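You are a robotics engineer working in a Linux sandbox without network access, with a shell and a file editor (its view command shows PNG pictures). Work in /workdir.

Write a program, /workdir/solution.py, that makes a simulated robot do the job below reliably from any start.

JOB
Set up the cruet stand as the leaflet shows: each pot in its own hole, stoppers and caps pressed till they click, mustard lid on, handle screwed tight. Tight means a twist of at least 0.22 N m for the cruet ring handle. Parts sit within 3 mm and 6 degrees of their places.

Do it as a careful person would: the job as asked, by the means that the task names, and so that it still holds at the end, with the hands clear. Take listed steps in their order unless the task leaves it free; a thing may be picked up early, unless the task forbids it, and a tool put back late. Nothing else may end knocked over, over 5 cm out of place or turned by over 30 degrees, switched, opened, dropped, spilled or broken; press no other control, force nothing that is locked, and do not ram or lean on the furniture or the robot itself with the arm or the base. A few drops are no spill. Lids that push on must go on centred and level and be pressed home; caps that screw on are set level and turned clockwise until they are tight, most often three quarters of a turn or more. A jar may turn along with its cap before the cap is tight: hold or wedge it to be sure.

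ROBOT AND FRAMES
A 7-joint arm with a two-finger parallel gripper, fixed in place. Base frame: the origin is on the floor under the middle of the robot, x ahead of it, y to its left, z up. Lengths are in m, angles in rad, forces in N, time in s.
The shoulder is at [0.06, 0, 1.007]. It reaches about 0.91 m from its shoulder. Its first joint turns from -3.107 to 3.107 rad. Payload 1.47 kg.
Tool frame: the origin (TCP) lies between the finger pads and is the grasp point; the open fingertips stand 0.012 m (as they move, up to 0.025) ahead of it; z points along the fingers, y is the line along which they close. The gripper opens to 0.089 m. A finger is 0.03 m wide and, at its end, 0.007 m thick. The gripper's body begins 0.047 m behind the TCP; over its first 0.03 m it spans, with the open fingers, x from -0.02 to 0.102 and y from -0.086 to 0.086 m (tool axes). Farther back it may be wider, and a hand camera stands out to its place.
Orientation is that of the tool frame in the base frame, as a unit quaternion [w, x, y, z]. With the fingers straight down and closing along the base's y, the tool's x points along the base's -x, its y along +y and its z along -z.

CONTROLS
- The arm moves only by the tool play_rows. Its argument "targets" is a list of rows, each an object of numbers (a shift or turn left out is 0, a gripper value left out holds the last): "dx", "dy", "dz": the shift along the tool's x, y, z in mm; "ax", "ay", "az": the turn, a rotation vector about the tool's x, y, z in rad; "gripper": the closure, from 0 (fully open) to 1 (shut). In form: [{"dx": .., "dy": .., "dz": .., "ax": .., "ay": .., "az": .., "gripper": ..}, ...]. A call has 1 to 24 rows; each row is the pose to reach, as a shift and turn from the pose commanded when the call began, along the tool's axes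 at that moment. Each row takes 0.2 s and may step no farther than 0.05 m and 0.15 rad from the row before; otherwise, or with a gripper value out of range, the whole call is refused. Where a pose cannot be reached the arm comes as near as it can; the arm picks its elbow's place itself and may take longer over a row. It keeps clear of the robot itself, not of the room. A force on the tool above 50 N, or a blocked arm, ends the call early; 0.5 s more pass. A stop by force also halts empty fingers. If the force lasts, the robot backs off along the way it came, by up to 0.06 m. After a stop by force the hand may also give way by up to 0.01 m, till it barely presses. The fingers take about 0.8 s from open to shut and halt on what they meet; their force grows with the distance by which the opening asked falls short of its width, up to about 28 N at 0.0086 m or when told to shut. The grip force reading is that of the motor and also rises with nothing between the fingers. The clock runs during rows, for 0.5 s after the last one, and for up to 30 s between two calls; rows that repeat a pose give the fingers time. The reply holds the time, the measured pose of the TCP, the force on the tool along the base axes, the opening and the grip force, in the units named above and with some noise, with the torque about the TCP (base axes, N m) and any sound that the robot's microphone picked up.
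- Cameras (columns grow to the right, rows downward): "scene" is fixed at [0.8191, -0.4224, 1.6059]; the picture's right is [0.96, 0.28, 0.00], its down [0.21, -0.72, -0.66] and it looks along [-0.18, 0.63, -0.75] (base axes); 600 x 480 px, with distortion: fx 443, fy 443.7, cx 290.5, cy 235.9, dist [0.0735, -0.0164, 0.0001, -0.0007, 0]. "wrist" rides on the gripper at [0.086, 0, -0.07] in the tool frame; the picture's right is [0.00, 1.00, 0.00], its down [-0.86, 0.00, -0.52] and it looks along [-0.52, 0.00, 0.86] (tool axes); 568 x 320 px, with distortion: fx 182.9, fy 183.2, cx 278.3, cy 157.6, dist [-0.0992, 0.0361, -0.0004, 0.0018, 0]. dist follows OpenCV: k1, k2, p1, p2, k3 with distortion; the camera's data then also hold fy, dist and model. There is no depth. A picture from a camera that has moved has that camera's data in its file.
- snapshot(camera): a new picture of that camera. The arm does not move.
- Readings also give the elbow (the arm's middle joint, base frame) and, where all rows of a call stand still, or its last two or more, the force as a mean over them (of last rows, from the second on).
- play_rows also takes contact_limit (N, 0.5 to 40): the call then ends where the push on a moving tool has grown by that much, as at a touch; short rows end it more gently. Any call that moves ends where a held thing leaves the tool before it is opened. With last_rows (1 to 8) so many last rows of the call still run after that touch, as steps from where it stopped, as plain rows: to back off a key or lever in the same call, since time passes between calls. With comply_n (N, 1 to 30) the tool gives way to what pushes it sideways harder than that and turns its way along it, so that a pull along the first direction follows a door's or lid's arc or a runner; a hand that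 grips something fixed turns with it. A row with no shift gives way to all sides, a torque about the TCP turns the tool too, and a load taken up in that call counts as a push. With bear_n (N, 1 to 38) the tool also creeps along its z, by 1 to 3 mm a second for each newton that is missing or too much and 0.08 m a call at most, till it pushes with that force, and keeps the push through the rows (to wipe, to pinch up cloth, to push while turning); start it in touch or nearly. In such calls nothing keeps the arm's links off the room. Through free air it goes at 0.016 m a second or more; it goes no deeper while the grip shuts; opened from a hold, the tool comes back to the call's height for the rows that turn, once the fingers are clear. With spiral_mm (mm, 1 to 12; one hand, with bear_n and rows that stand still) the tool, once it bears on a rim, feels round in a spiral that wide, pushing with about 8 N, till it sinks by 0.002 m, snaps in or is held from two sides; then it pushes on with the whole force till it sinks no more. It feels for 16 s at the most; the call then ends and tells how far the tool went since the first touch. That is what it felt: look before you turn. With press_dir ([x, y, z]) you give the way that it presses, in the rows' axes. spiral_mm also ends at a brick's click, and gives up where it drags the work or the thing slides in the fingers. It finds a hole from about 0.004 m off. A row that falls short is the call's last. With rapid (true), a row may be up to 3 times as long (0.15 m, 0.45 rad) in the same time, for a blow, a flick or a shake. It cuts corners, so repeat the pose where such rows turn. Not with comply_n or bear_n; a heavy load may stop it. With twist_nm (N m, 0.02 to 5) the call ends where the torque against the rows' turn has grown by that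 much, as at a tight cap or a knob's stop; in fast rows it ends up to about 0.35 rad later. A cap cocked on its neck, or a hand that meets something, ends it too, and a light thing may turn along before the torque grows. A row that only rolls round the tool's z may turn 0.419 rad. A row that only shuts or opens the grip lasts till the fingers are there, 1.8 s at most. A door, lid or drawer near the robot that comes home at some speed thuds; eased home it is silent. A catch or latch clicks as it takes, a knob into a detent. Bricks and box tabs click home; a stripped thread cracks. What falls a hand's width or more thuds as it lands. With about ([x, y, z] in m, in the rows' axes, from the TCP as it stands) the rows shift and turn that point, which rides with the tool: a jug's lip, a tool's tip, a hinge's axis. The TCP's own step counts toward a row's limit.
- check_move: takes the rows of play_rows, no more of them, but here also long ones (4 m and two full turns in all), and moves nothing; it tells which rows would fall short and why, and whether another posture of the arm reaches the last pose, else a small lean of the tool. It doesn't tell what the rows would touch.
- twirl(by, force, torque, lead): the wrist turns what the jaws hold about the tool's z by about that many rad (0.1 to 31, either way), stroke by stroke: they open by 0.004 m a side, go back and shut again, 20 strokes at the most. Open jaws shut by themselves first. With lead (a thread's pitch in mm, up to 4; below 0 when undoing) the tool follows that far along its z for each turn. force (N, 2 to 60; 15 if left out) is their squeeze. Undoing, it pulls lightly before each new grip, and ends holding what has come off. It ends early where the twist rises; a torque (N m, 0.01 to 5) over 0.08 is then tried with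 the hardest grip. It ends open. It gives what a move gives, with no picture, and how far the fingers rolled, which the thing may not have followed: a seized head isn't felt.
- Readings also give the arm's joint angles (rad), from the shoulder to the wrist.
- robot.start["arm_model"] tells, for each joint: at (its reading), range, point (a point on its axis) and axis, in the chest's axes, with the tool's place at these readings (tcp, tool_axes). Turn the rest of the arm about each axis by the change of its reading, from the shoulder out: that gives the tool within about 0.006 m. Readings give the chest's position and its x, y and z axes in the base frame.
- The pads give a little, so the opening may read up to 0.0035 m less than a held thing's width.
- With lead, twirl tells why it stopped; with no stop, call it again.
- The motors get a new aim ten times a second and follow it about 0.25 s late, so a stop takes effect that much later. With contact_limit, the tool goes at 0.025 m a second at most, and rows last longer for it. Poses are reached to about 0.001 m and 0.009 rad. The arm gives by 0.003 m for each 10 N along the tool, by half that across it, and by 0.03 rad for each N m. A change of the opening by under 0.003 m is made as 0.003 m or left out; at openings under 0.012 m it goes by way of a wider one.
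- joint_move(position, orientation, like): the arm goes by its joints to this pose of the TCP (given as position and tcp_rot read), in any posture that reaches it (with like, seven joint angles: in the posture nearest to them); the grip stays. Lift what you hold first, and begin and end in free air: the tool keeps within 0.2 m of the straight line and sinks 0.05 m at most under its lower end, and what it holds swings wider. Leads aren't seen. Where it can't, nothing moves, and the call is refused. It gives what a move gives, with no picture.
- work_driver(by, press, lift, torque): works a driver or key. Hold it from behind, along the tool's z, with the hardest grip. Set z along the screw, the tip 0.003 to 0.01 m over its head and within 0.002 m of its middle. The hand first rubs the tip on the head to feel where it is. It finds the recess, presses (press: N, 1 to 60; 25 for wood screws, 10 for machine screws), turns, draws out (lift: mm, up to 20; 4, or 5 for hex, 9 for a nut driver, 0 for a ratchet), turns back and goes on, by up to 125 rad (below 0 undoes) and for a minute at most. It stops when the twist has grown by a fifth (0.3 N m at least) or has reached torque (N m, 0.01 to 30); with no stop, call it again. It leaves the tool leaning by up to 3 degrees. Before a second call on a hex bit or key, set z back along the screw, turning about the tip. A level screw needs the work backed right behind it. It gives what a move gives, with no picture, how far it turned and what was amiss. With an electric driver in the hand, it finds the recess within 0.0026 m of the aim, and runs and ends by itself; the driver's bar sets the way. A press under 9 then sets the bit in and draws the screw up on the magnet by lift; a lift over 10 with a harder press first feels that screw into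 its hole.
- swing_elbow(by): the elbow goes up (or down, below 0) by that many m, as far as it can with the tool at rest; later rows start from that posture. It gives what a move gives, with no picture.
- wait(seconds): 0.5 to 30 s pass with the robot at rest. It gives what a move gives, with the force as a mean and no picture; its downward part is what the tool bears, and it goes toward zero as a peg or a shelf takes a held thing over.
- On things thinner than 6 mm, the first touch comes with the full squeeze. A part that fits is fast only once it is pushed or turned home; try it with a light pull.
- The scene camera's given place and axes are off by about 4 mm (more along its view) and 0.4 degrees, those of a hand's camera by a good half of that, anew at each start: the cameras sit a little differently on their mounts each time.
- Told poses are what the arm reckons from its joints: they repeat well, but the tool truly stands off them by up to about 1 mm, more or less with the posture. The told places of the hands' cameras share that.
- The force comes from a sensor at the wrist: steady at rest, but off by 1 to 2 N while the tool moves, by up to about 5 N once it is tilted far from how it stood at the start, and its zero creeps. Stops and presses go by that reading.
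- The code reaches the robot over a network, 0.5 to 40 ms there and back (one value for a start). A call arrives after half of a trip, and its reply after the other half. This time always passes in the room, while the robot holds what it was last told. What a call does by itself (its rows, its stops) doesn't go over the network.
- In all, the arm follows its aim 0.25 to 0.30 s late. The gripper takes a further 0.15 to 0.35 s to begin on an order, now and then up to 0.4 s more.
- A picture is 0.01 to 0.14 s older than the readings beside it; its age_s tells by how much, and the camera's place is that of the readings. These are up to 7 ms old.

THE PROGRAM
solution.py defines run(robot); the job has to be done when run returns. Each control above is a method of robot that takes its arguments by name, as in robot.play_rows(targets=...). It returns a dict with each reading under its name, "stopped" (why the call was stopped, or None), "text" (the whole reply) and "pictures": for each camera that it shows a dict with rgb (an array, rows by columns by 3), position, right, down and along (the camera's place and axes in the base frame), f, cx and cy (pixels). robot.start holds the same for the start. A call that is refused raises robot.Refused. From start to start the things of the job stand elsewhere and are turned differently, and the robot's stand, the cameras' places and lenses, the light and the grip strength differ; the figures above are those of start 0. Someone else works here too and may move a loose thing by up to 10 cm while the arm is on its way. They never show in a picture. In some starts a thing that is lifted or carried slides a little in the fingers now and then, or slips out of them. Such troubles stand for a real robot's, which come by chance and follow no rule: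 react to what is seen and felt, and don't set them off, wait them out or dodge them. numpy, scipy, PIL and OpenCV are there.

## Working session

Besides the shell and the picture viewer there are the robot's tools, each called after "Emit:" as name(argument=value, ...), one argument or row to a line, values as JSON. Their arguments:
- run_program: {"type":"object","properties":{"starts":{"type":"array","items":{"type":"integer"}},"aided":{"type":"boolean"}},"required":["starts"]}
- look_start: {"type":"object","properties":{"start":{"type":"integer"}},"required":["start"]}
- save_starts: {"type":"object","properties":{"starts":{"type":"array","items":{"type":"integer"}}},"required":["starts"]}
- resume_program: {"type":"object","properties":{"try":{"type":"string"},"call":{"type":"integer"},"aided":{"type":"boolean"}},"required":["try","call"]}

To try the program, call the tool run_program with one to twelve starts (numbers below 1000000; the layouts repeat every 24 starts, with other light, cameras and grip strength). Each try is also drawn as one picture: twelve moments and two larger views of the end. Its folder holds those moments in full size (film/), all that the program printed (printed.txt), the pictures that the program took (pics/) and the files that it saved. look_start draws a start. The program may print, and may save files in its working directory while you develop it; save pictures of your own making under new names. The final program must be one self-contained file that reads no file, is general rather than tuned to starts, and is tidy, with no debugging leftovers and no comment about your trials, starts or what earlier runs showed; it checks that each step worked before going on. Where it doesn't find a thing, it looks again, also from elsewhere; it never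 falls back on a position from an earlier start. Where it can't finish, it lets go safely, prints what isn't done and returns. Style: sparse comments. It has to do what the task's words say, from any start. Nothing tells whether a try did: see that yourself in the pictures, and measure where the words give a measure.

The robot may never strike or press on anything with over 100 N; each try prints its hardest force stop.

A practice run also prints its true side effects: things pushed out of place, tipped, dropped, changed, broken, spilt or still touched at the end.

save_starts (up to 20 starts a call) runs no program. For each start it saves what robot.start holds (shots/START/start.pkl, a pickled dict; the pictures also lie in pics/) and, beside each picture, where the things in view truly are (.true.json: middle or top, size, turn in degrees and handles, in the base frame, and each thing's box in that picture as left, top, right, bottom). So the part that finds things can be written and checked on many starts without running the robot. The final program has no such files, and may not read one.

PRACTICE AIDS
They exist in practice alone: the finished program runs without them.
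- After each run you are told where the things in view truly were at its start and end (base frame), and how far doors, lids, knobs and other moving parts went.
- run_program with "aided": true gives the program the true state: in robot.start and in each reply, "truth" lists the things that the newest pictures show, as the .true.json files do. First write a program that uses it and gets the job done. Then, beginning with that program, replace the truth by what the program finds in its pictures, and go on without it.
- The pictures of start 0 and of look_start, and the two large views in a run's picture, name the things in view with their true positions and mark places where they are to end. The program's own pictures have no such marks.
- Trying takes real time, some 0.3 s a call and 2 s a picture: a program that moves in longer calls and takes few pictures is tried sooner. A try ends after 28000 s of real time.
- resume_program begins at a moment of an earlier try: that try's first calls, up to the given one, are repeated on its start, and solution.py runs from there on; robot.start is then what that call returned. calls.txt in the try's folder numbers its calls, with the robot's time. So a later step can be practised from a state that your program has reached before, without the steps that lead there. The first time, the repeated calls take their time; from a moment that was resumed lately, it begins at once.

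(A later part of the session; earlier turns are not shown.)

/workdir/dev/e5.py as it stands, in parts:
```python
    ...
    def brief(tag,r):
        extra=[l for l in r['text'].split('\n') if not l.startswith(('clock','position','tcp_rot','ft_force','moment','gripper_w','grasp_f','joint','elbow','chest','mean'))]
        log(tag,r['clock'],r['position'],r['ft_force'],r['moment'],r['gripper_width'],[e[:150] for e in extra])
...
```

Emit:
run_program(
  starts=[48,55,56,58,60,62,63,64,66,69,71,61],
  aided=true,
)

```text
start 48: the program ran to its end; ended at 882 s after 663 calls; force stops 0; side effects: none; picture: runs/022_start48/film.png
truly, at the start (base frame, m): cruet stand foot middle [0.589, 0.216, 0.789], turned -31.0 degrees; cruet spacer sleeve middle [0.885, -0.083, 0.758], turned -79.0 degrees; cruet gallery plate middle [0.787, 0.031, 0.771], turned -45.0 degrees; stoneware oil cruet middle [0.4, 0.622, 0.763], turned 131.0 degrees; stoneware vinegar cruet middle [0.522, 0.507, 0.763], turned -44.0 degrees; china salt pot middle [0.177, 0.482, 0.756], turned -135.0 degrees; china pepper pot middle [0.447, 0.328, 0.78], turned -41.0 degrees; stoneware mustard pot middle [0.697, -0.11, 0.775], turned 112.0 degrees; mustard pot lid middle [0.507, 0.04, 0.754], turned 36.0 degrees; cruet stopper middle [0.419, 0.27, 0.754], turned 140.0 degrees; cruet stopper middle [0.495, 0.383, 0.762], turned 40.0 degrees; shaker cap middle [0.37, 0.227, 0.754], turned -52.0 degrees; shaker cap middle [0.181, 0.384, 0.757], turned -44.0 degrees; cruet ring handle middle [0.629, -0.051, 0.756], turned -28.0 degrees; cruet pot board middle [0.326, 0.385, 0.751], turned -46.0 degrees
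truly, at the end (base frame, m): cruet stand foot middle [0.588, 0.216, 0.789], turned -31.0 degrees; cruet gallery plate middle [0.587, 0.214, 0.805], turned -32.0 degrees; stoneware oil cruet middle [0.554, 0.272, 0.819], turned 63.0 degrees; stoneware vinegar cruet middle [0.653, 0.211, 0.819], turned -74.0 degrees; china salt pot middle [0.513, 0.219, 0.794], turned -172.0 degrees; china pepper pot middle [0.626, 0.15, 0.794], turned -88.0 degrees; stoneware mustard pot middle [0.568, 0.182, 0.789], turned 96.0 degrees; mustard pot lid middle [0.569, 0.181, 0.823], turned 42.0 degrees; cruet stopper middle [0.554, 0.272, 0.879], turned -173.0 degrees; cruet stopper middle [0.653, 0.211, 0.879], turned 87.0 degrees; shaker cap middle [0.513, 0.219, 0.827], turned -26.0 degrees; shaker cap middle [0.626, 0.15, 0.827], turned -128.0 degrees; cruet ring handle middle [0.588, 0.216, 0.883], turned 98.0 degrees; cruet pot board middle [0.326, 0.385, 0.751], turned -46.0 degrees
The cruet stand is set up.

start 55: the program ran to its end; ended at 947 s after 696 calls; force stops 0; side effects: none; picture: runs/022_start55/film.png
truly, at the start (base frame, m): cruet stand foot middle [0.552, 0.488, 0.789], turned 47.0 degrees; cruet spacer sleeve middle [0.689, -0.066, 0.754], turned -121.0 degrees; cruet gallery plate middle [0.717, 0.172, 0.771], turned -45.0 degrees; stoneware oil cruet middle [0.287, 0.607, 0.805], turned 147.0 degrees; stoneware vinegar cruet middle [0.376, 0.721, 0.797], turned 112.0 degrees; china salt pot middle [0.176, 0.437, 0.78], turned -73.0 degrees; china pepper pot middle [0.367, 0.472, 0.78], turned -95.0 degrees; stoneware mustard pot middle [0.804, 0.045, 0.771], turned -38.0 degrees; mustard pot lid middle [0.477, 0.166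, 0.754], turned -11.0 degrees; cruet stopper middle [0.17, 0.509, 0.762], turned -104.0 degrees; cruet stopper middle [0.308, 0.385, 0.754], turned 37.0 degrees; shaker cap middle [0.087, 0.548, 0.757], turned 149.0 degrees; shaker cap middle [0.245, 0.453, 0.757], turned 121.0 degrees; cruet ring handle middle [0.41, 0.259, 0.749], turned 147.0 degrees; cruet pot board middle [0.26, 0.537, 0.751], turned -46.0 degrees
truly, at the end (base frame, m): cruet stand foot middle [0.536, 0.473, 0.789], turned 47.0 degrees; cruet gallery plate middle [0.537, 0.472, 0.805], turned 48.0 degrees; stoneware oil cruet middle [0.475, 0.45, 0.819], turned -150.0 degrees; stoneware vinegar cruet middle [0.553, 0.536, 0.819], turned 41.0 degrees; china salt pot middle [0.519, 0.4, 0.794], turned -12.0 degrees; china pepper pot middle [0.607, 0.497, 0.794], turned 119.0 degrees; stoneware mustard pot middle [0.564, 0.447, 0.789], turned -55.0 degrees; mustard pot lid middle [0.564, 0.447, 0.823], turned -75.0 degrees; cruet stopper middle [0.553, 0.536, 0.879], turned 117.0 degrees; cruet stopper middle [0.475, 0.45, 0.879], turned 97.0 degrees; shaker cap middle [0.519, 0.4, 0.827], turned 38.0 degrees; shaker cap middle [0.607, 0.497, 0.827], turned 120.0 degrees; cruet ring handle middle [0.536, 0.473, 0.883], turned 158.0 degrees; cruet pot board middle [0.26, 0.537, 0.751], turned -46.0 degrees
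The cruet stand is set up.

start 56: the program ran to its end; ended at 795 s after 593 calls; force stops 0; side effects: none; picture: runs/022_start56/film.png
truly, at the start (base frame, m): cruet stand foot middle [0.472, 0.364, 0.789], turned -50.0 degrees; cruet spacer sleeve middle [0.644, -0.011, 0.762], turned -72.0 degrees; cruet gallery plate middle [0.616, 0.15, 0.771], turned -142.0 degrees; stoneware oil cruet middle [0.337, 0.612, 0.805], turned -41.0 degrees; stoneware vinegar cruet middle [0.106, 0.753, 0.763], turned 44.0 degrees; china salt pot middle [-0.013, 0.576, 0.756], turned 46.0 degrees; china pepper pot middle [0.031, 0.638, 0.756], turned 51.0 degrees; stoneware mustard pot middle [0.589, -0.082, 0.771], turned 119.0 degrees; mustard pot lid middle [0.416, 0.184, 0.754], turned 60.0 degrees; cruet stopper middle [0.175, 0.383, 0.754], turned -57.0 degrees; cruet stopper middle [0.331, 0.401, 0.754], turned 154.0 degrees; shaker cap middle [0.125, 0.485, 0.757], turned 13.0 degrees; shaker cap middle [0.249, 0.379, 0.755], turned 137.0 degrees; cruet ring handle middle [0.331, 0.232, 0.749], turned -46.0 degrees; cruet pot board middle [0.21, 0.549, 0.751], turned -41.0 degrees
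truly, at the end (base frame, m): cruet stand foot middle [0.472, 0.364, 0.789], turned -50.0 degrees; cruet gallery plate middle [0.471, 0.363, 0.805], turned -50.0 degrees; stoneware oil cruet middle [0.458, 0.429, 0.819], turned 14.0 degrees; stoneware vinegar cruet middle [0.533, 0.339, 0.819], turned 125.0 degrees; china salt pot middle [0.401, 0.392, 0.794], turned 170.0 degrees; china pepper pot middle [0.488, 0.29, 0.794], turned -47.0 degrees; stoneware mustard pot middle [0.442, 0.339, 0.789], turned -6.0 degrees; mustard pot lid middle [0.442, 0.339, 0.823], turned 175.0 degrees; cruet stopper middle [0.175, 0.383, 0.754], turned -57.0 degrees; cruet stopper middle [0.096, 0.526, 0.762], turned -135.0 degrees; shaker cap middle [0.488, 0.29, 0.827], turned -64.0 degrees; shaker cap middle [0.401, 0.392, 0.827], turned -170.0 degrees; cruet ring handle middle [0.331, 0.232, 0.749], turned -46.0 degrees; cruet pot board middle [0.21, 0.549, 0.751], turned -41.0 degrees
Stopped because the stopper on the vinegar does not go in. Not done: the stopper on the vinegar, the stopper on the oil, the handle on the gallery.

start 58: the program ran to its end; ended at 876 s after 630 calls; force stops 0; side effects: none; picture: runs/022_start58/film.png
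truly, at the start (base frame, m): cruet stand foot middle [0.628, 0.33, 0.789], turned -44.0 degrees; cruet spacer sleeve middle [0.885, 0.01, 0.762], turned -180.0 degrees; cruet gallery plate middle [0.823, 0.137, 0.771], turned -45.0 degrees; stoneware oil cruet middle [0.339, 0.6, 0.805], turned 100.0 degrees; stoneware vinegar cruet middle [0.571, 0.544, 0.797], turned 37.0 degrees; china salt pot middle [0.304, 0.482, 0.78], turned 29.0 degrees; china pepper pot middle [0.423, 0.441, 0.78], turned -158.0 degrees; stoneware mustard pot middle [0.757, 0.042, 0.775], turned -45.0 degrees; mustard pot lid middle [0.537, 0.187, 0.754], turned -120.0 degrees; cruet stopper middle [0.243, 0.53, 0.762], turned -101.0 degrees; cruet stopper middle [0.294, 0.403, 0.762], turned -50.0 degrees; shaker cap middle [0.202, 0.468, 0.757], turned 130.0 degrees; shaker cap middle [0.345, 0.33, 0.757], turned 111.0 degrees; cruet ring handle middle [0.607, 0.066, 0.753], turned 32.0 degrees; cruet pot board middle [0.37, 0.485, 0.751], turned -42.0 degrees
truly, at the end (base frame, m): cruet stand foot middle [0.627, 0.329, 0.789], turned -44.0 degrees; cruet gallery plate middle [0.626, 0.328, 0.805], turned -45.0 degrees; stoneware oil cruet middle [0.607, 0.391, 0.819], turned 57.0 degrees; stoneware vinegar cruet middle [0.689, 0.31, 0.819], turned -25.0 degrees; china salt pot middle [0.554, 0.35, 0.794], turned -153.0 degrees; china pepper pot middle [0.649, 0.258, 0.794], turned -22.0 degrees; stoneware mustard pot middle [0.601, 0.301, 0.789], turned 60.0 degrees; mustard pot lid middle [0.6, 0.302, 0.823], turned -43.0 degrees; cruet stopper middle [0.607, 0.391, 0.879], turned -154.0 degrees; cruet stopper middle [0.689, 0.31, 0.879], turned -75.0 degrees; shaker cap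 middle [0.649, 0.258, 0.827], turned 108.0 degrees; shaker cap middle [0.554, 0.35, 0.827], turned 165.0 degrees; cruet ring handle middle [0.627, 0.329, 0.883], turned 79.0 degrees; cruet gallery board middle [0.781, 0.095, 0.75], turned -45.0 degrees
The cruet stand is set up.

start 60: the program ran to its end; ended at 1017 s after 700 calls; force stops 0; side effects: none; picture: runs/022_start60/film.png
truly, at the start (base frame, m): cruet stand foot middle [0.605, 0.348, 0.789], turned -44.0 degrees; cruet spacer sleeve middle [0.739, -0.073, 0.758], turned 68.0 degrees; cruet gallery plate middle [0.817, 0.13, 0.77], turned 135.0 degrees; stoneware oil cruet middle [0.57, 0.64, 0.763], turned -53.0 degrees; stoneware vinegar cruet middle [0.269, 0.761, 0.763], turned 38.0 degrees; china salt pot middle [0.297, 0.542, 0.78], turned -136.0 degrees; china pepper pot middle [0.22, 0.661, 0.756], turned 42.0 degrees; stoneware mustard pot middle [0.685, 0.085, 0.775], turned 170.0 degrees; mustard pot lid middle [0.509, 0.193, 0.754], turned -14.0 degrees; cruet stopper middle [0.278, 0.423, 0.762], turned 30.0 degrees; cruet stopper middle [0.368, 0.371, 0.762], turned -129.0 degrees; shaker cap middle [0.213, 0.555, 0.757], turned -136.0 degrees; shaker cap middle [0.51, 0.492, 0.755], turned -148.0 degrees; cruet ring handle middle [0.674, 0.174, 0.757], turned 113.0 degrees; cruet pot board middle [0.35, 0.537, 0.751], turned -46.0 degrees
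truly, at the end (base frame, m): cruet stand foot middle [0.598, 0.349, 0.789], turned -44.0 degrees; cruet gallery plate middle [0.597, 0.348, 0.805], turned -45.0 degrees; stoneware oil cruet middle [0.579, 0.412, 0.819], turned -51.0 degrees; stoneware vinegar cruet middle [0.661, 0.33, 0.819], turned -110.0 degrees; china salt pot middle [0.526, 0.371, 0.794], turned -60.0 degrees; china pepper pot middle [0.619, 0.277, 0.794], turned 35.0 degrees; stoneware mustard pot middle [0.572, 0.321, 0.789], turned -83.0 degrees; mustard pot lid middle [0.572, 0.321, 0.823], turned -23.0 degrees; cruet stopper middle [0.579, 0.412, 0.879], turned 159.0 degrees; cruet stopper middle [0.661, 0.33, 0.879], turned 76.0 degrees; shaker cap middle [0.619, 0.277, 0.827], turned -58.0 degrees; shaker cap middle [0.526, 0.371, 0.827], turned -129.0 degrees; cruet ring handle middle [0.598, 0.349, 0.883], turned 65.0 degrees; cruet gallery board middle [0.745, 0.129, 0.75], turned -46.0 degrees
The cruet stand is set up.

start 62: the program ran to its end; ended at 1143 s after 806 calls; force stops 0; side effects: none; picture: runs/022_start62/film.png
truly, at the start (base frame, m): cruet stand foot middle [0.591, 0.277, 0.789], turned -51.0 degrees; cruet spacer sleeve middle [0.756, -0.115, 0.762], turned 150.0 degrees; cruet gallery plate middle [0.787, 0.101, 0.771], turned -45.0 degrees; stoneware oil cruet middle [0.327, 0.624, 0.805], turned 170.0 degrees; stoneware vinegar cruet middle [0.374, 0.54, 0.805], turned -105.0 degrees; china salt pot middle [0.307, 0.464, 0.78], turned -63.0 degrees; china pepper pot middle [0.385, 0.371, 0.78], turned -45.0 degrees; stoneware mustard pot middle [0.879, -0.078, 0.76], turned 50.0 degrees; mustard pot lid middle [0.652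, 0.001, 0.762], turned -45.0 degrees; cruet stopper middle [0.354, 0.405, 0.762], turned -110.0 degrees; cruet stopper middle [0.296, 0.54, 0.762], turned 138.0 degrees; shaker cap middle [0.198, 0.393, 0.754], turned -58.0 degrees; shaker cap middle [0.456, 0.397, 0.757], turned -59.0 degrees; cruet ring handle middle [0.562, 0.044, 0.754], turned -42.0 degrees
truly, at the end (base frame, m): cruet stand foot middle [0.591, 0.277, 0.789], turned -51.0 degrees; cruet gallery plate middle [0.59, 0.276, 0.805], turned -50.0 degrees; stoneware oil cruet middle [0.577, 0.341, 0.819], turned 127.0 degrees; stoneware vinegar cruet middle [0.652, 0.254, 0.819], turned 132.0 degrees; china salt pot middle [0.52, 0.304, 0.794], turned 150.0 degrees; china pepper pot middle [0.607, 0.203, 0.794], turned -51.0 degrees; stoneware mustard pot middle [0.563, 0.252, 0.789], turned 146.0 degrees; mustard pot lid middle [0.563, 0.252, 0.823], turned 67.0 degrees; cruet stopper middle [0.577, 0.341, 0.879], turned -134.0 degrees; cruet stopper middle [0.652, 0.254, 0.879], turned -173.0 degrees; shaker cap middle [0.52, 0.304, 0.827], turned 92.0 degrees; shaker cap middle [0.607, 0.203, 0.827], turned -50.0 degrees; cruet ring handle middle [0.591, 0.277, 0.883], turned 53.0 degrees; cruet gallery board middle [0.746, 0.06, 0.75], turned -45.0 degrees; cruet stand leaflet middle [0.918, 0.275, 0.873], turned -41.0 degrees
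The cruet stand is set up.

start 63: the program ran to its end; ended at 242 s after 151 calls; force stops 0; side effects: none; picture: runs/022_start63/film.png
truly, at the start (base frame, m): cruet stand foot middle [0.481, 0.401, 0.789], turned -63.0 degrees; cruet spacer sleeve middle [0.734, 0.021, 0.753], turned -134.0 degrees; cruet gallery plate middle [0.726, 0.192, 0.77], turned 133.0 degrees; stoneware oil cruet middle [0.304, 0.706, 0.805], turned -105.0 degrees; stoneware vinegar cruet middle [0.369, 0.602, 0.805], turned 75.0 degrees; china salt pot middle [0.176, 0.672, 0.78], turned 95.0 degrees; china pepper pot middle [0.24, 0.505, 0.78], turned 177.0 degrees; stoneware mustard pot middle [0.655, 0.059, 0.775], turned -55.0 degrees; mustard pot lid middle [0.389, 0.195, 0.754], turned -85.0 degrees; cruet stopper middle [0.218, 0.438, 0.762], turned 137.0 degrees; cruet stopper middle [0.036, 0.654, 0.752], turned -142.0 degrees; shaker cap middle [0.131, 0.62, 0.757], turned 43.0 degrees; shaker cap middle [0.321, 0.526, 0.757], turned -51.0 degrees; cruet ring handle middle [0.502, 0.091, 0.755], turned 31.0 degrees; cruet pot board middle [0.246, 0.567, 0.751], turned -47.0 degrees
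truly, at the end (base frame, m): cruet stand foot middle [0.481, 0.401, 0.789], turned -63.0 degrees; cruet spacer sleeve middle [0.734, 0.021, 0.753], turned -134.0 degrees; cruet gallery plate middle [0.726, 0.192, 0.77], turned 133.0 degrees; stoneware oil cruet middle [0.304, 0.706, 0.805], turned -105.0 degrees; stoneware vinegar cruet middle [0.369, 0.602, 0.805], turned 75.0 degrees; china salt pot middle [0.176, 0.672, 0.78], turned 95.0 degrees; stoneware mustard pot middle [0.655, 0.059, 0.775], turned -55.0 degrees; mustard pot lid middle [0.389, 0.195, 0.754], turned -85.0 degrees; shaker cap middle [0.321, 0.526, 0.757], turned -51.0 degrees; cruet ring handle middle [0.502, 0.091, 0.755], turned 31.0 degrees; cruet gallery board middle [0.641, 0.159, 0.75], turned -44.0 degrees; small blue t-shirt middle [1.004, 0.092, 0.775], its own corners (two of the hem, then the upper outer ends) [[0.957, 0.045, 0.742], [0.993, 0.086, 0.741], [1.095, 0.049, 0.741], [0.911, 0.108, 0.741]], the middle of its top edge [1.087, 0.158, 0.744], 21% lying open; cruet stand leaflet middle [0.821, 0.395, 0.873], turned -47.0 degrees
ABORT too many troubles

start 64: the program ran to its end; ended at 864 s after 643 calls; force stops 0; side effects: none; picture: runs/022_start64/film.png
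truly, at the start (base frame, m): cruet stand foot middle [0.452, 0.345, 0.789], turned -43.0 degrees; cruet spacer sleeve middle [0.57, -0.051, 0.754], turned -78.0 degrees; cruet gallery plate middle [0.649, 0.181, 0.771], turned -44.0 degrees; stoneware oil cruet middle [0.413, 0.6, 0.797], turned -161.0 degrees; stoneware vinegar cruet middle [0.306, 0.614, 0.805], turned 43.0 degrees; china salt pot middle [0.055, 0.525, 0.78], turned -93.0 degrees; china pepper pot middle [0.327, 0.397, 0.767], turned -120.0 degrees; stoneware mustard pot middle [0.563, 0.119, 0.775], turned -58.0 degrees; mustard pot lid middle [0.339, 0.186, 0.754], turned 33.0 degrees; cruet stopper middle [0.343, 0.487, 0.762], turned 85.0 degrees; cruet stopper middle [0.061, 0.644, 0.754], turned 128.0 degrees; shaker cap middle [0.168, 0.362, 0.755], turned -44.0 degrees; shaker cap middle [0.173, 0.488, 0.757], turned 87.0 degrees; cruet ring handle middle [0.475, 0.087, 0.754], turned -164.0 degrees; cruet gallery board middle [0.609, 0.139, 0.75], turned -44.0 degrees
truly, at the end (base frame, m): cruet stand foot middle [0.452, 0.345, 0.789], turned -43.0 degrees; cruet gallery plate middle [0.451, 0.344, 0.805], turned -43.0 degrees; stoneware oil cruet middle [0.431, 0.407, 0.819], turned -127.0 degrees; stoneware vinegar cruet middle [0.515, 0.327, 0.819], turned 59.0 degrees; china salt pot middle [0.379, 0.364, 0.794], turned 42.0 degrees; china pepper pot middle [0.476, 0.274, 0.794], turned 47.0 degrees; stoneware mustard pot middle [0.427, 0.317, 0.789], turned -176.0 degrees; mustard pot lid middle [0.427, 0.317, 0.823], turned 134.0 degrees; cruet stopper middle [0.515, 0.327, 0.879], turned -21.0 degrees; cruet stopper middle [0.075, 0.535, 0.762], turned -175.0 degrees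; shaker cap middle [0.379, 0.364, 0.827], turned 77.0 degrees; shaker cap middle [0.476, 0.274, 0.827], turned 132.0 degrees; cruet ring handle middle [0.475, 0.087, 0.754], turned -164.0 degrees; cruet pot board middle [0.202, 0.534, 0.751], turned -45.0 degrees
Stopped because the stopper on the oil does not go in. Not done: the stopper on the oil, the handle on the gallery.

start 66: the program ran to its end; ended at 918 s after 664 calls; force stops 0; side effects: none; picture: runs/022_start66/film.png
truly, at the start (base frame, m): cruet stand foot middle [0.498, 0.397, 0.789], turned -49.0 degrees; cruet spacer sleeve middle [0.606, 0.005, 0.762], turned 38.0 degrees; cruet gallery plate middle [0.68, 0.201, 0.771], turned -45.0 degrees; stoneware oil cruet middle [0.312, 0.779, 0.763], turned 134.0 degrees; stoneware vinegar cruet middle [0.425, 0.689, 0.763], turned -38.0 degrees; china salt pot middle [0.335, 0.506, 0.78], turned -147.0 degrees; china pepper pot middle [0.127, 0.521, 0.78], turned -139.0 degrees; stoneware mustard pot middle [0.665, -0.03, 0.771], turned 23.0 degrees; mustard pot lid middle [0.553, 0.144, 0.762], turned -40.0 degrees; cruet stopper middle [0.198, 0.485, 0.762], turned 43.0 degrees; cruet stopper middle [0.451, 0.539, 0.754], turned 126.0 degrees; shaker cap middle [0.194, 0.575, 0.757], turned 103.0 degrees; shaker cap middle [0.15, 0.665, 0.757], turned -125.0 degrees; cruet ring handle middle [0.478, 0.199, 0.754], turned 11.0 degrees; cruet gallery board middle [0.638, 0.159, 0.75], turned -45.0 degrees; cruet pot board middle [0.233, 0.562, 0.751], turned -42.0 degrees
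truly, at the end (base frame, m): cruet stand foot middle [0.498, 0.397, 0.789], turned -49.0 degrees; cruet gallery plate middle [0.497, 0.396, 0.805], turned -51.0 degrees; stoneware oil cruet middle [0.485, 0.46, 0.819], turned 121.0 degrees; stoneware vinegar cruet middle [0.559, 0.37, 0.819], turned -24.0 degrees; china salt pot middle [0.429, 0.425, 0.794], turned -63.0 degrees; china pepper pot middle [0.513, 0.322, 0.794], turned 84.0 degrees; stoneware mustard pot middle [0.469, 0.373, 0.789], turned 65.0 degrees; mustard pot lid middle [0.469, 0.372, 0.823], turned -105.0 degrees; cruet stopper middle [0.559, 0.37, 0.879], turned 169.0 degrees; cruet stopper middle [0.451, 0.539, 0.754], turned 126.0 degrees; shaker cap middle [0.429, 0.425, 0.827], turned 87.0 degrees; shaker cap middle [0.513, 0.322, 0.827], turned -160.0 degrees; cruet ring handle middle [0.477, 0.199, 0.754], turned 11.0 degrees; cruet pot board middle [0.233, 0.562, 0.751], turned -42.0 degrees
Stopped because the stopper cannot be gripped where it is. Not done: the stopper on the oil, the handle on the gallery.

start 69: the program ran to its end; ended at 253 s after 162 calls; force stops 0; side effects: none; picture: runs/022_start69/film.png
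truly, at the start (base frame, m): cruet stand foot middle [0.406, 0.311, 0.789], turned 37.0 degrees; cruet spacer sleeve middle [0.536, -0.113, 0.753], turned -51.0 degrees; cruet gallery plate middle [0.648, 0.113, 0.77], turned -57.0 degrees; stoneware oil cruet middle [0.335, 0.617, 0.797], turned 137.0 degrees; stoneware vinegar cruet middle [0.042, 0.67, 0.763], turned -131.0 degrees; china salt pot middle [-0.017, 0.563, 0.757], turned 44.0 degrees; china pepper pot middle [0.249, 0.436, 0.78], turned 111.0 degrees; stoneware mustard pot middle [0.57, -0.024, 0.775], turned -127.0 degrees; mustard pot lid middle [0.521, 0.195, 0.762], turned -135.0 degrees; cruet stopper middle [0.357, 0.501, 0.762], turned -26.0 degrees; cruet stopper middle [0.076, 0.467, 0.762], turned 20.0 degrees; shaker cap middle [-0.017, 0.467, 0.754], turned -169.0 degrees; shaker cap middle [0.212, 0.399, 0.757], turned -132.0 degrees; cruet ring handle middle [0.57, 0.243, 0.756], turned -103.0 degrees; cruet pot board middle [0.166, 0.498, 0.751], turned -45.0 degrees
truly, at the end (base frame, m): cruet stand foot middle [0.406, 0.311, 0.789], turned 37.0 degrees; cruet spacer sleeve middle [0.536, -0.113, 0.753], turned -51.0 degrees; cruet gallery plate middle [0.648, 0.113, 0.77], turned -57.0 degrees; stoneware oil cruet middle [0.335, 0.617, 0.797], turned 137.0 degrees; stoneware vinegar cruet middle [0.042, 0.67, 0.763], turned -131.0 degrees; china salt pot middle [-0.017, 0.563, 0.757], turned 44.0 degrees; china pepper pot middle [0.249, 0.436, 0.78], turned 111.0 degrees; stoneware mustard pot middle [0.57, -0.024, 0.775], turned -127.0 degrees; mustard pot lid middle [0.521, 0.195, 0.762], turned -135.0 degrees; cruet stopper middle [0.357, 0.501, 0.762], turned -26.0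 degrees; cruet stopper middle [0.076, 0.467, 0.762], turned 20.0 degrees; shaker cap middle [-0.017, 0.467, 0.754], turned -169.0 degrees; shaker cap middle [0.212, 0.399, 0.757], turned -132.0 degrees; cruet ring handle middle [0.57, 0.243, 0.756], turned -103.0 degrees; cruet gallery board middle [0.57, 0.088, 0.75], turned -44.0 degrees; small blue t-shirt middle [0.933, 0.021, 0.775], its own corners (two of the hem, then the upper outer ends) [[0.886, -0.026, 0.742], [0.923, 0.015, 0.741], [1.025, -0.022, 0.741], [0.841, 0.037, 0.741]], the middle of its top edge [1.017, 0.087, 0.744], 21% lying open
ABORT too many troubles

start 71: the program ran to its end; ended at 655 s after 408 calls; force stops 0; side effects: none; picture: runs/022_start71/film.png
truly, at the start (base frame, m): cruet stand foot middle [0.559, 0.177, 0.789], turned -47.0 degrees; cruet spacer sleeve middle [0.703, -0.144, 0.762], turned 39.0 degrees; cruet gallery plate middle [0.822, -0.064, 0.766], turned 120.0 degrees; stoneware oil cruet middle [0.364, 0.589, 0.764], turned -45.0 degrees; stoneware vinegar cruet middle [0.45, 0.371, 0.805], turned -144.0 degrees; china salt pot middle [0.232, 0.456, 0.78], turned -72.0 degrees; china pepper pot middle [0.377, 0.308, 0.78], turned -96.0 degrees; stoneware mustard pot middle [0.749, -0.228, 0.771], turned 54.0 degrees; mustard pot lid middle [0.605, -0.065, 0.762], turned 100.0 degrees; cruet stopper middle [0.306, 0.301, 0.762], turned 20.0 degrees; cruet stopper middle [0.366, 0.129, 0.752], turned -134.0 degrees; shaker cap middle [0.277, 0.241, 0.757], turned 127.0 degrees; shaker cap middle [0.121, 0.375, 0.755], turned 165.0 degrees; cruet ring handle middle [0.453, 0.058, 0.749], turned -58.0 degrees; cruet pot board middle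 [0.299, 0.352, 0.751], turned -45.0 degrees
truly, at the end (base frame, m): cruet stand foot middle [0.559, 0.177, 0.789], turned -47.0 degrees; cruet gallery plate middle [0.558, 0.176, 0.805], turned -47.0 degrees; stoneware oil cruet middle [0.364, 0.589, 0.764], turned -45.0 degrees; stoneware vinegar cruet middle [0.45, 0.371, 0.805], turned -144.0 degrees; china salt pot middle [0.232, 0.456, 0.78], turned -72.0 degrees; china pepper pot middle [0.377, 0.308, 0.78], turned -96.0 degrees; stoneware mustard pot middle [0.702, -0.166, 0.768], turned -164.0 degrees; mustard pot lid middle [0.605, -0.065, 0.762], turned 100.0 degrees; cruet stopper middle [0.306, 0.301, 0.762], turned 20.0 degrees; cruet stopper middle [0.366, 0.129, 0.752], turned -134.0 degrees; shaker cap middle [0.277, 0.241, 0.757], turned 127.0 degrees; shaker cap middle [0.121, 0.375, 0.755], turned 165.0 degrees; cruet ring handle middle [0.453, 0.058, 0.749], turned -58.0 degrees; cruet gallery board middle [0.711, -0.046, 0.75], turned -45.0 degrees; cruet stand leaflet middle [0.879, 0.177, 0.873], turned -43.0 degrees; small blue t-shirt middle [1.074, -0.12, 0.775], its own corners (two of the hem, then the upper outer ends) [[1.028, -0.168, 0.742], [1.064, -0.126, 0.741], [1.166, -0.164, 0.741], [0.982, -0.104, 0.741]], the middle of its top edge [1.158, -0.055, 0.744], 21% lying open
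ABORT too many troubles

start 61: the program ran to its end; ended at 1021 s after 713 calls; force stops 0; side effects: none; picture: runs/022_start61/film.png
truly, at the start (base frame, m): cruet stand foot middle [0.494, 0.249, 0.789], turned -53.0 degrees; cruet spacer sleeve middle [0.766, -0.031, 0.762], turned 100.0 degrees; cruet gallery plate middle [0.681, 0.066, 0.771], turned -45.0 degrees; stoneware oil cruet middle [0.314, 0.564, 0.805], turned 46.0 degrees; stoneware vinegar cruet middle [0.376, 0.492, 0.805], turned -7.0 degrees; china salt pot middle [0.203, 0.328, 0.78], turned -59.0 degrees; china pepper pot middle [0.145, 0.368, 0.78], turned 79.0 degrees; stoneware mustard pot middle [0.605, -0.086, 0.775], turned -1.0 degrees; mustard pot lid middle [0.546, -0.034, 0.762], turned -45.0 degrees; cruet stopper middle [0.181, 0.473, 0.762], turned -50.0 degrees; cruet stopper middle [0.301, 0.281, 0.754], turned 46.0 degrees; shaker cap middle [0.146, 0.548, 0.757], turned -70.0 degrees; shaker cap middle [0.348, 0.328, 0.749], turned 21.0 degrees; cruet ring handle middle [0.438, 0.019, 0.754], turned -82.0 degrees; cruet pot board middle [0.234, 0.455, 0.751], turned -52.0 degrees
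truly, at the end (base frame, m): cruet stand foot middle [0.494, 0.249, 0.789], turned -53.0 degrees; cruet gallery plate middle [0.492, 0.248, 0.805], turned -53.0 degrees; stoneware oil cruet middle [0.483, 0.314, 0.819], turned -158.0 degrees; stoneware vinegar cruet middle [0.551, 0.221, 0.819], turned 179.0 degrees; china salt pot middle [0.425, 0.28, 0.794], turned 68.0 degrees; china pepper pot middle [0.504, 0.174, 0.794], turned -19.0 degrees; stoneware mustard pot middle [0.463, 0.226, 0.789], turned 71.0 degrees; mustard pot lid middle [0.463, 0.226, 0.823], turned 160.0 degrees; cruet stopper middle [0.551, 0.221, 0.879], turned -109.0 degrees; cruet stopper middle [0.385, 0.436, 0.762], turned -121.0 degrees; shaker cap middle [0.504, 0.174, 0.827], turned 151.0 degrees; shaker cap middle [0.425, 0.28, 0.827], turned -120.0 degrees; cruet ring handle middle [0.438, 0.019, 0.754], turned -82.0 degrees; cruet pot board middle [0.234, 0.455, 0.751], turned -52.0 degrees
Stopped because the stopper on the oil does not go in. Not done: the stopper on the oil, the handle on the gallery.
```

```bash
cd /workdir/dev; tail -2 ../nets/n5.log; cat > brief.sh <<'E'
#!/bin/bash
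# one line per step: brief.sh RUN...
for r in "$@"; do echo "### $r"; grep 'TROUBLE\|SEEK\|REFUSED\|====\|plan \|lowered [0-9]* True\|lowered 10\|turned\|press lean\|truth moved\|heard: [^s]' /workdir/runs/$r/log.txt | sed 's/.*heard/heard/; s/lowered \([0-9]*\) \(.\).* left/L\1\2/; s/plan [a-z]* direct/p/; s/press lean.*/press/; s/\] \[.*/]/' | grep -v '^ *p \([0-3]\).* best \1' | cut -c1-70 | awk '/=====/{printf " %s:",$3;next}{gsub(/  +/," ");printf " |%s",$0}' | cut -c1-${W:-900}; echo; done
E
chmod +x brief.sh; ./brief.sh 022_start{48,55,56,58,60,62,63,64,66,69,71,61}
```

```text
13500 loss 0.2733 edge 0.2667 1810s
14000 loss 0.2677 edge 0.2637 1859s
### 022_start48
 sleeve: gallery: | L10F [ 0.488 0.041 28.008] | L5T [-0.712 -1.359 -0.192] mustard: pepper: salt: | p 4.6 best 4.6  lid: cap: cap: vinegar: | p inf best 4.1 staged oil: | p 4.5 best 4.5  |TROUBLE there is no place to look from stopper: stopper: handle: | p 5.0 best 5.0  | turned 3.92

### 022_start55
 sleeve: gallery: | L10F [ 0.078 -0.788 26.331] | L5T [ 0.178 -0.988 0.331] mustard: | L10F [ 0.359 0.602 -0.328] pepper: |TROUBLE the pepper on the gallery does not go in |TROUBLE the pepper on the gallery does not go in | L10F [-0.633 -0.535 28.773] | L5T [-1.833 -5.135 0.173] salt: lid: cap: cap: vinegar: oil: stopper: stopper: handle: | p 6.1 best 6.1  | turned 3.85

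### 022_start56
 sleeve: | truth moved pepper | truth moved pepper gallery: | truth moved pepper | truth moved pepper mustard: | truth moved pepper | truth moved pepper pepper: | p 4.8 best 4.8  salt: | p 4.3 best 4.3  lid: cap: cap: vinegar: | p 5.7 best 5.7  oil: stopper: |SEEK stopper |TROUBLE the stopper on the vinegar does not go in |TROUBLE the stopper on the vinegar does not go in |TROUBLE the stopper on the vinegar does not go in |TROUBLE the stopper on the vinegar does not go in |TROUBLE the stopper on the vinegar does not go in |TROUBLE the stopper on the vinegar does not go in |TROUBLE the stopper on the vinegar does not go in |TROUBLE the stopper on the vinegar does not go in

### 022_start58
 sleeve: gallery: | L10F [-0.815 -0.571 26.644] | L5T [-2.615 -2.471 1.944] mustard: pepper: salt: lid: cap: cap: vinegar: oil: stopper: stopper: handle: | p 6.3 best 6.3  |TROUBLE the handle is not where it was | p 5.8 best 5.8  | turned 3.84

### 022_start60
 sleeve: | L10F [-0.738 -0.793 53.403] | L5T [-3.138 -2.993 -0.297] gallery: | L10F [ 0.547 -0.706 25.736] | L5T [-4.653 0.694 0.036] mustard: pepper: | p 4.7 best 4.7  salt: lid: cap: cap: vinegar: | p inf best 8.2 staged oil: | p inf best 12.0 staged | p 9.4 best 9.0 staged | p 4.2 best 4.2  stopper: stopper: handle: | p 7.5 best 7.5  | turned 3.84

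### 022_start62
 sleeve: |TROUBLE the sleeve on the foot does not go in |TROUBLE the sleeve cannot be made out |TROUBLE the sleeve cannot be made out |TROUBLE the sleeve on the foot does not go in gallery: mustard: |SEEK mustard | p inf best 6.5 staged | p 4.4 best 4.4  pepper: salt: lid: | L10F [2.84 0.457 6.445] | L5T [-1.16 -1.443 -0.855] | press cap: cap: vinegar: oil: stopper: | press stopper: handle: | p 7.7 best 7.7  | turned 3.87

### 022_start63
 sleeve: |SEEK sleeve |SEEK sleeve |SEEK sleeve |SEEK sleeve |SEEK sleeve |SEEK sleeve |SEEK sleeve |TROUBLE the sleeve cannot be made out |SEEK sleeve |SEEK sleeve |SEEK sleeve |SEEK sleeve |SEEK sleeve

### 022_start64
 sleeve: | L10F [-0.037 -0.643 0.068] gallery: | L10F [ 0.182 -0.392 25.748] | L5T [ 0.182 -1.292 -0.852] mustard: pepper: | p inf best 3.1 staged salt: lid: cap: cap: vinegar: oil: stopper: stopper: |TROUBLE the stopper on the oil does not go in |TROUBLE the stopper on the oil does not go in |TROUBLE the stopper on the oil does not go in |TROUBLE the stopper on the oil does not go in |TROUBLE the stopper on the oil does not go in |TROUBLE the stopper on the oil does not go in |TROUBLE the stopper on the oil does not go in |TROUBLE the stopper on the oil does not go in

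### 022_start66
 sleeve: |TROUBLE the sleeve on the foot does not go in | L10F [-0.137 -0.46 53.395] | L5T [-0.337 -2.26 -0.405] gallery: | L10F [-0.779 -0.27 -0.209] mustard: | L10F [ 1.173 1.737 33.532] | L5T [-3.927 1.637 0.032] pepper: salt: lid: cap: cap: vinegar: | p inf best 9.3 staged | p 7.4 best 7.4  |TROUBLE the vinegar on the gallery does not go in | REFUSED joint_move it found no way there; nothing moved oil: | p inf best 5.0 staged stopper: stopper: | p inf best 20.0 staged |TROUBLE the stopper cannot be gripped where it is | p inf best 20.0 staged |TROUBLE the stopper cannot be gripped where it is | p inf best 20.0 staged |TROUBLE the stopper cannot be gripped where it is | p inf best 20.0 staged |TROUBLE the stopper cannot be gripped where it is | p inf best 20.0 staged |TROUBLE the stopper cannot be gripped where it is | p inf best 20.0 staged |TROUBLE the stopper cannot be gripped wher

### 022_start69
 sleeve: |SEEK sleeve |SEEK sleeve |SEEK sleeve |SEEK sleeve |SEEK sleeve |SEEK sleeve |TROUBLE the sleeve cannot be made out |SEEK sleeve |SEEK sleeve |SEEK sleeve |SEEK sleeve |TROUBLE the sleeve cannot be made out |SEEK sleeve

### 022_start71
 sleeve: gallery: mustard: |TROUBLE the mustard slipped out |SEEK mustard | p inf best 8.2 staged | p inf best 7.8 staged |TROUBLE the mustard is not where it was |SEEK mustard |TROUBLE the mustard is nowhere to be seen |SEEK mustard |SEEK mustard |SEEK mustard |TROUBLE the mustard is nowhere to be seen |SEEK mustard |SEEK mustard |TROUBLE the mustard is nowhere to be seen |SEEK mustard

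### 022_start61
 sleeve: |TROUBLE the sleeve on the foot does not go in |TROUBLE the sleeve on the foot does not go in gallery: mustard: |TROUBLE the mustard on the gallery does not go in pepper: salt: lid: cap: cap: vinegar: oil: stopper: | press stopper: | p inf best 20.0 staged |TROUBLE the stopper cannot be gripped where it is |TROUBLE the stopper on the oil does not go in |TROUBLE the stopper on the oil does not go in |TROUBLE the stopper on the oil does not go in |TROUBLE the stopper on the oil does not go in |TROUBLE the stopper on the oil does not go in |TROUBLE the stopper on the oil does not go in |TROUBLE the stopper on the oil does not go in
```

```bash
cd /workdir/dev; export OPENBLAS_NUM_THREADS=1; cp ../nets/n5.pkl ../nets/current.pkl; (nohup python3 mk3.py ../nets/n5.pkl 1 ../runs/022_start{48,55,56,58,60,62} ../runs/021_start{26,28} > /tmp/a.txt 2>&1 &) ; (nohup python3 mk3.py ../nets/n5.pkl 1 ../runs/022_start{63,64,66,69,71,61} ../runs/021_start{29,30} > /tmp/b.txt 2>&1 &) ; cd ../runs;  show(){ grep -v '^    \.' $1/log.txt | grep -B$3 -A$4 -m$5 "$2" | cut -c1-${6:-150}; echo ----; }; show 022_start56 "does not go in" 12 9 1; show 022_start62 "does not go in" 9 12 1;  show 022_start55 "does not go in" 9 0 1; show 022_start66 "cannot be gripped" 4 0 1; show 022_start61 "cannot be gripped" 4 12 1; show 022_start61 "mustard on the gallery does not" 8 0 1
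```

```text
========= the stopper on the vinegar
SEEK stopper
  find stopper [(array([0.175, 0.381, 0.755]), np.float64(0.77)), (array([0.262, 0.367, 0.754]), np.float64(0.74)), (array([0.458, 0.456, 0.792]), np.
  examine stopper 0.76 lead 0.07 [0.75 0.77] ERR [-0.8 -1.  -5.1] tilt 0/180
  off seat [-272.075   28.938 -130.135] tilt 0
  plan stopper direct 2.4 best 2.4 
  grasp lean 0 tilt 0 hold [ 6.     0.    39.779] opening 44 away [0. 0. 1.] j7 -1.0
  confirm 0.72 shift 0.7
  confirmed ERR [-0.8 -1.  -5.9] tilt 0/180
  hold [ 5.782  0.    39.762] lean 0.1
  in hand firm 0.00 [-0.2 -0.  -0.2] -0.0 slid 0.00 [ 0.5  0.  -4.3] 17.8 prior ERR [ 0.4 -1.7 -5.3] tilt 0/180
  truth shifts the hold [ 1.661  0.    -5.338]
TROUBLE the stopper on the vinegar does not go in
  set down lean 0 tilt 0 hold [ 7.443  0.    34.423] opening 44 away [-0. -0.  1.] j7 -1.6
  examine stopper 0.77 lead 0.10 [0.74 0.78] ERR [-0.2 -1.8 -4.8] tilt 0/180
  off seat [-437.497  185.12  -121.854] tilt 0
  plan stopper direct 2.4 best 2.4 
  grasp lean 0 tilt 0 hold [ 6.     0.    39.779] opening 44 away [-0. -0.  1.] j7 -1.6
  confirm 0.83 shift 1.1
  confirmed ERR [-0.6 -1.5 -5.8] tilt 0/180
  hold [ 6.829  0.    39.818] lean 0.1
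  in hand firm 0.63 [ 0.5 -0.1 -0.1] 0.3 slid 0.56 [  9.5  -0.1 -13.9] 26.5 prior ERR [-0.1 -0.1 -5.7] tilt 0/180
----
  examine sleeve 0.83 lead 0.83 [0.81 0.8 ] ERR [ 0.1 -2.7 -2.2] tilt 0/0
  off seat [ 164.511 -395.208  -16.259] tilt 0
  plan sleeve direct 1.6 best 1.6 
  grasp lean 10 tilt 10 hold [-9.473 -0.    31.568] opening 48 away [-0. -0.  1.] j7 0.0
  confirm 0.86 shift 3.3
  confirmed ERR [ 0.2 -2.  -2.2] tilt 0/0
  hold [-9.179  0.    31.945] lean 10.4
  in hand firm 0.00 [0. 0. 0.] 0.0 slid 0.00 [0. 0. 0.] 0.0 prior ERR [ 1.8  0.  -1.8] tilt 0/0
  truth shifts the hold [-1.379  0.    -2.048]
TROUBLE the sleeve on the foot does not go in
  set down lean 10 tilt 10 hold [-10.558   0.     29.897] opening 47 away [0. 0. 1.] j7 -1.9
  examine sleeve 0.61 lead 0.61 [0.89 0.32] ERR [ 0.4  0.4 -0.1] tilt 180/0
  examine sleeve 0.61 lead 0.61 [0.31 0.89] ERR [ 0.5  0.2 -0.1] tilt 180/0
  examine sleeve 0.64 lead 0.64 [0.89 0.36] ERR [0.6 0.3 0.1] tilt 180/0
  examine sleeve 0.64 lead 0.64 [0.36 0.88] ERR [ 0.4  0.7 -0.3] tilt 180/0
  examine sleeve 0.69 lead 0.69 [0.88 0.45] ERR [ 0.2  0.6 -0.5] tilt 180/0
  examine sleeve 0.68 lead 0.68 [0.45 0.87] ERR [ 0.1  0.4 -0.3] tilt 180/0
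  examine sleeve 0.71 lead 0.71 [0.87 0.49] ERR [ 0.3  0.5 -0.1] tilt 180/0
  examine sleeve 0.68 lead 0.68 [0.49 0.83] ERR [ 0.1  0.6 -0.1] tilt 0/0
  examine sleeve 0.56 lead 0.56 [0.83 0.26] ERR [ 0.2  0.6 -0.1] tilt 180/0
TROUBLE the sleeve cannot be made out
  examine sleeve 0.63 lead 0.63 [0.36 0.87] ERR [-0.2  0.1 -1. ] tilt 0/0
----
  examine pepper 0.87 lead 0.22 [0.84 0.85] ERR [-0.   0.3 -0.5] tilt 0/0
  off seat [-240.308  -28.294  -14.627] tilt 0
  plan pepper direct 1.7 best 1.7 
  grasp lean 20 tilt 20 hold [-22.417  -0.     59.691] opening 53 away [-0.  0.  1.] j7 -0.6
  confirm 0.81 shift 0.9
  confirmed ERR [-0.   0.4 -0.5] tilt 0/0
  hold [-21.833   0.     59.966] lean 20.1
  in hand firm 0.82 [-0.3  0.1 -0.7] -0.0 slid 0.83 [-2.4  0.1 -0.9] 3.5 prior ERR [ 0.1  2.  -0.9] tilt 0/0
  truth shifts the hold [-1.563  0.    -1.527]
TROUBLE the pepper on the gallery does not go in
----
========= the stopper on the oil
  examine stopper 0.75 lead 0.05 [0.73 0.73] ERR [ 1.2 -0.3  0.1] tilt 180/180
  off seat [-32.089  78.924 -96.97 ] tilt 180
  plan stopper direct inf best 20.0 staged
TROUBLE the stopper cannot be gripped where it is
----
  examine stopper 0.72 lead 0.02 [0.69 0.71 0.71] ERR [-0.8 -0.9 -0.6] tilt 180/180
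  examine stopper 0.73 lead 0.02 [0.68 0.71 0.73 0.7 ] ERR [-0.5 -0.6 -1.1] tilt 180/180
  off seat [-181.922  -33.439  -98.067] tilt 180
  plan stopper direct inf best 20.0 staged
TROUBLE the stopper cannot be gripped where it is
  examine stopper 0.72 lead 0.01 [0.69 0.73] ERR [-0.8 -0.6 -5.1] tilt 0/180
  examine stopper 0.72 lead 0.01 [0.66 0.69 0.73] ERR [-1.2 -0.4 -0.5] tilt 180/180
  examine stopper 0.72 lead 0.00 [0.71 0.73 0.69 0.76] ERR [-0.9 -0.6 -5.7] tilt 0/180
  off seat [-182.387  -33.453 -130.747] tilt 0
  plan stopper direct 2.4 best 2.4 
  grasp lean 0 tilt 0 hold [-6.    -0.    39.779] opening 44 away [0. 0. 1.] j7 -2.3
  confirm 0.64 shift 0.5
  confirmed ERR [-1.  -0.6 -6.5] tilt 0/180
  hold [-6.39   0.    39.655] lean 0.0
  in hand firm 0.00 [0. 0. 0.] -0.0 slid 0.00 [0. 0. 0.] -0.0 prior ERR [ 0.  -0.3 -6.3] tilt 0/180
  truth shifts the hold [ 0.043  0.    -6.304]
TROUBLE the stopper on the oil does not go in
----
  off seat [ 141.932 -311.716  -15.166] tilt 0
  plan mustard direct 1.4 best 1.4 
  grasp lean 0 tilt 0 hold [-0.     0.    59.989] opening 60 away [0. 0. 1.] j7 -1.7
  confirm 0.96 shift 0.9
  confirmed ERR [-1.2 -0.5 -0.9] tilt 0/0
  hold [ 0.008  0.    59.999] lean -0.1
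  in hand firm 0.94 [ 0.5  0.  -0.4] 1.1 slid 0.94 [ 1.3  0.  -1.1] 1.3 prior ERR [-1.  -1.6 -1.3] tilt 0/0
  truth shifts the hold [ 1.549  0.    -1.298]
TROUBLE the mustard on the gallery does not go in
----
```

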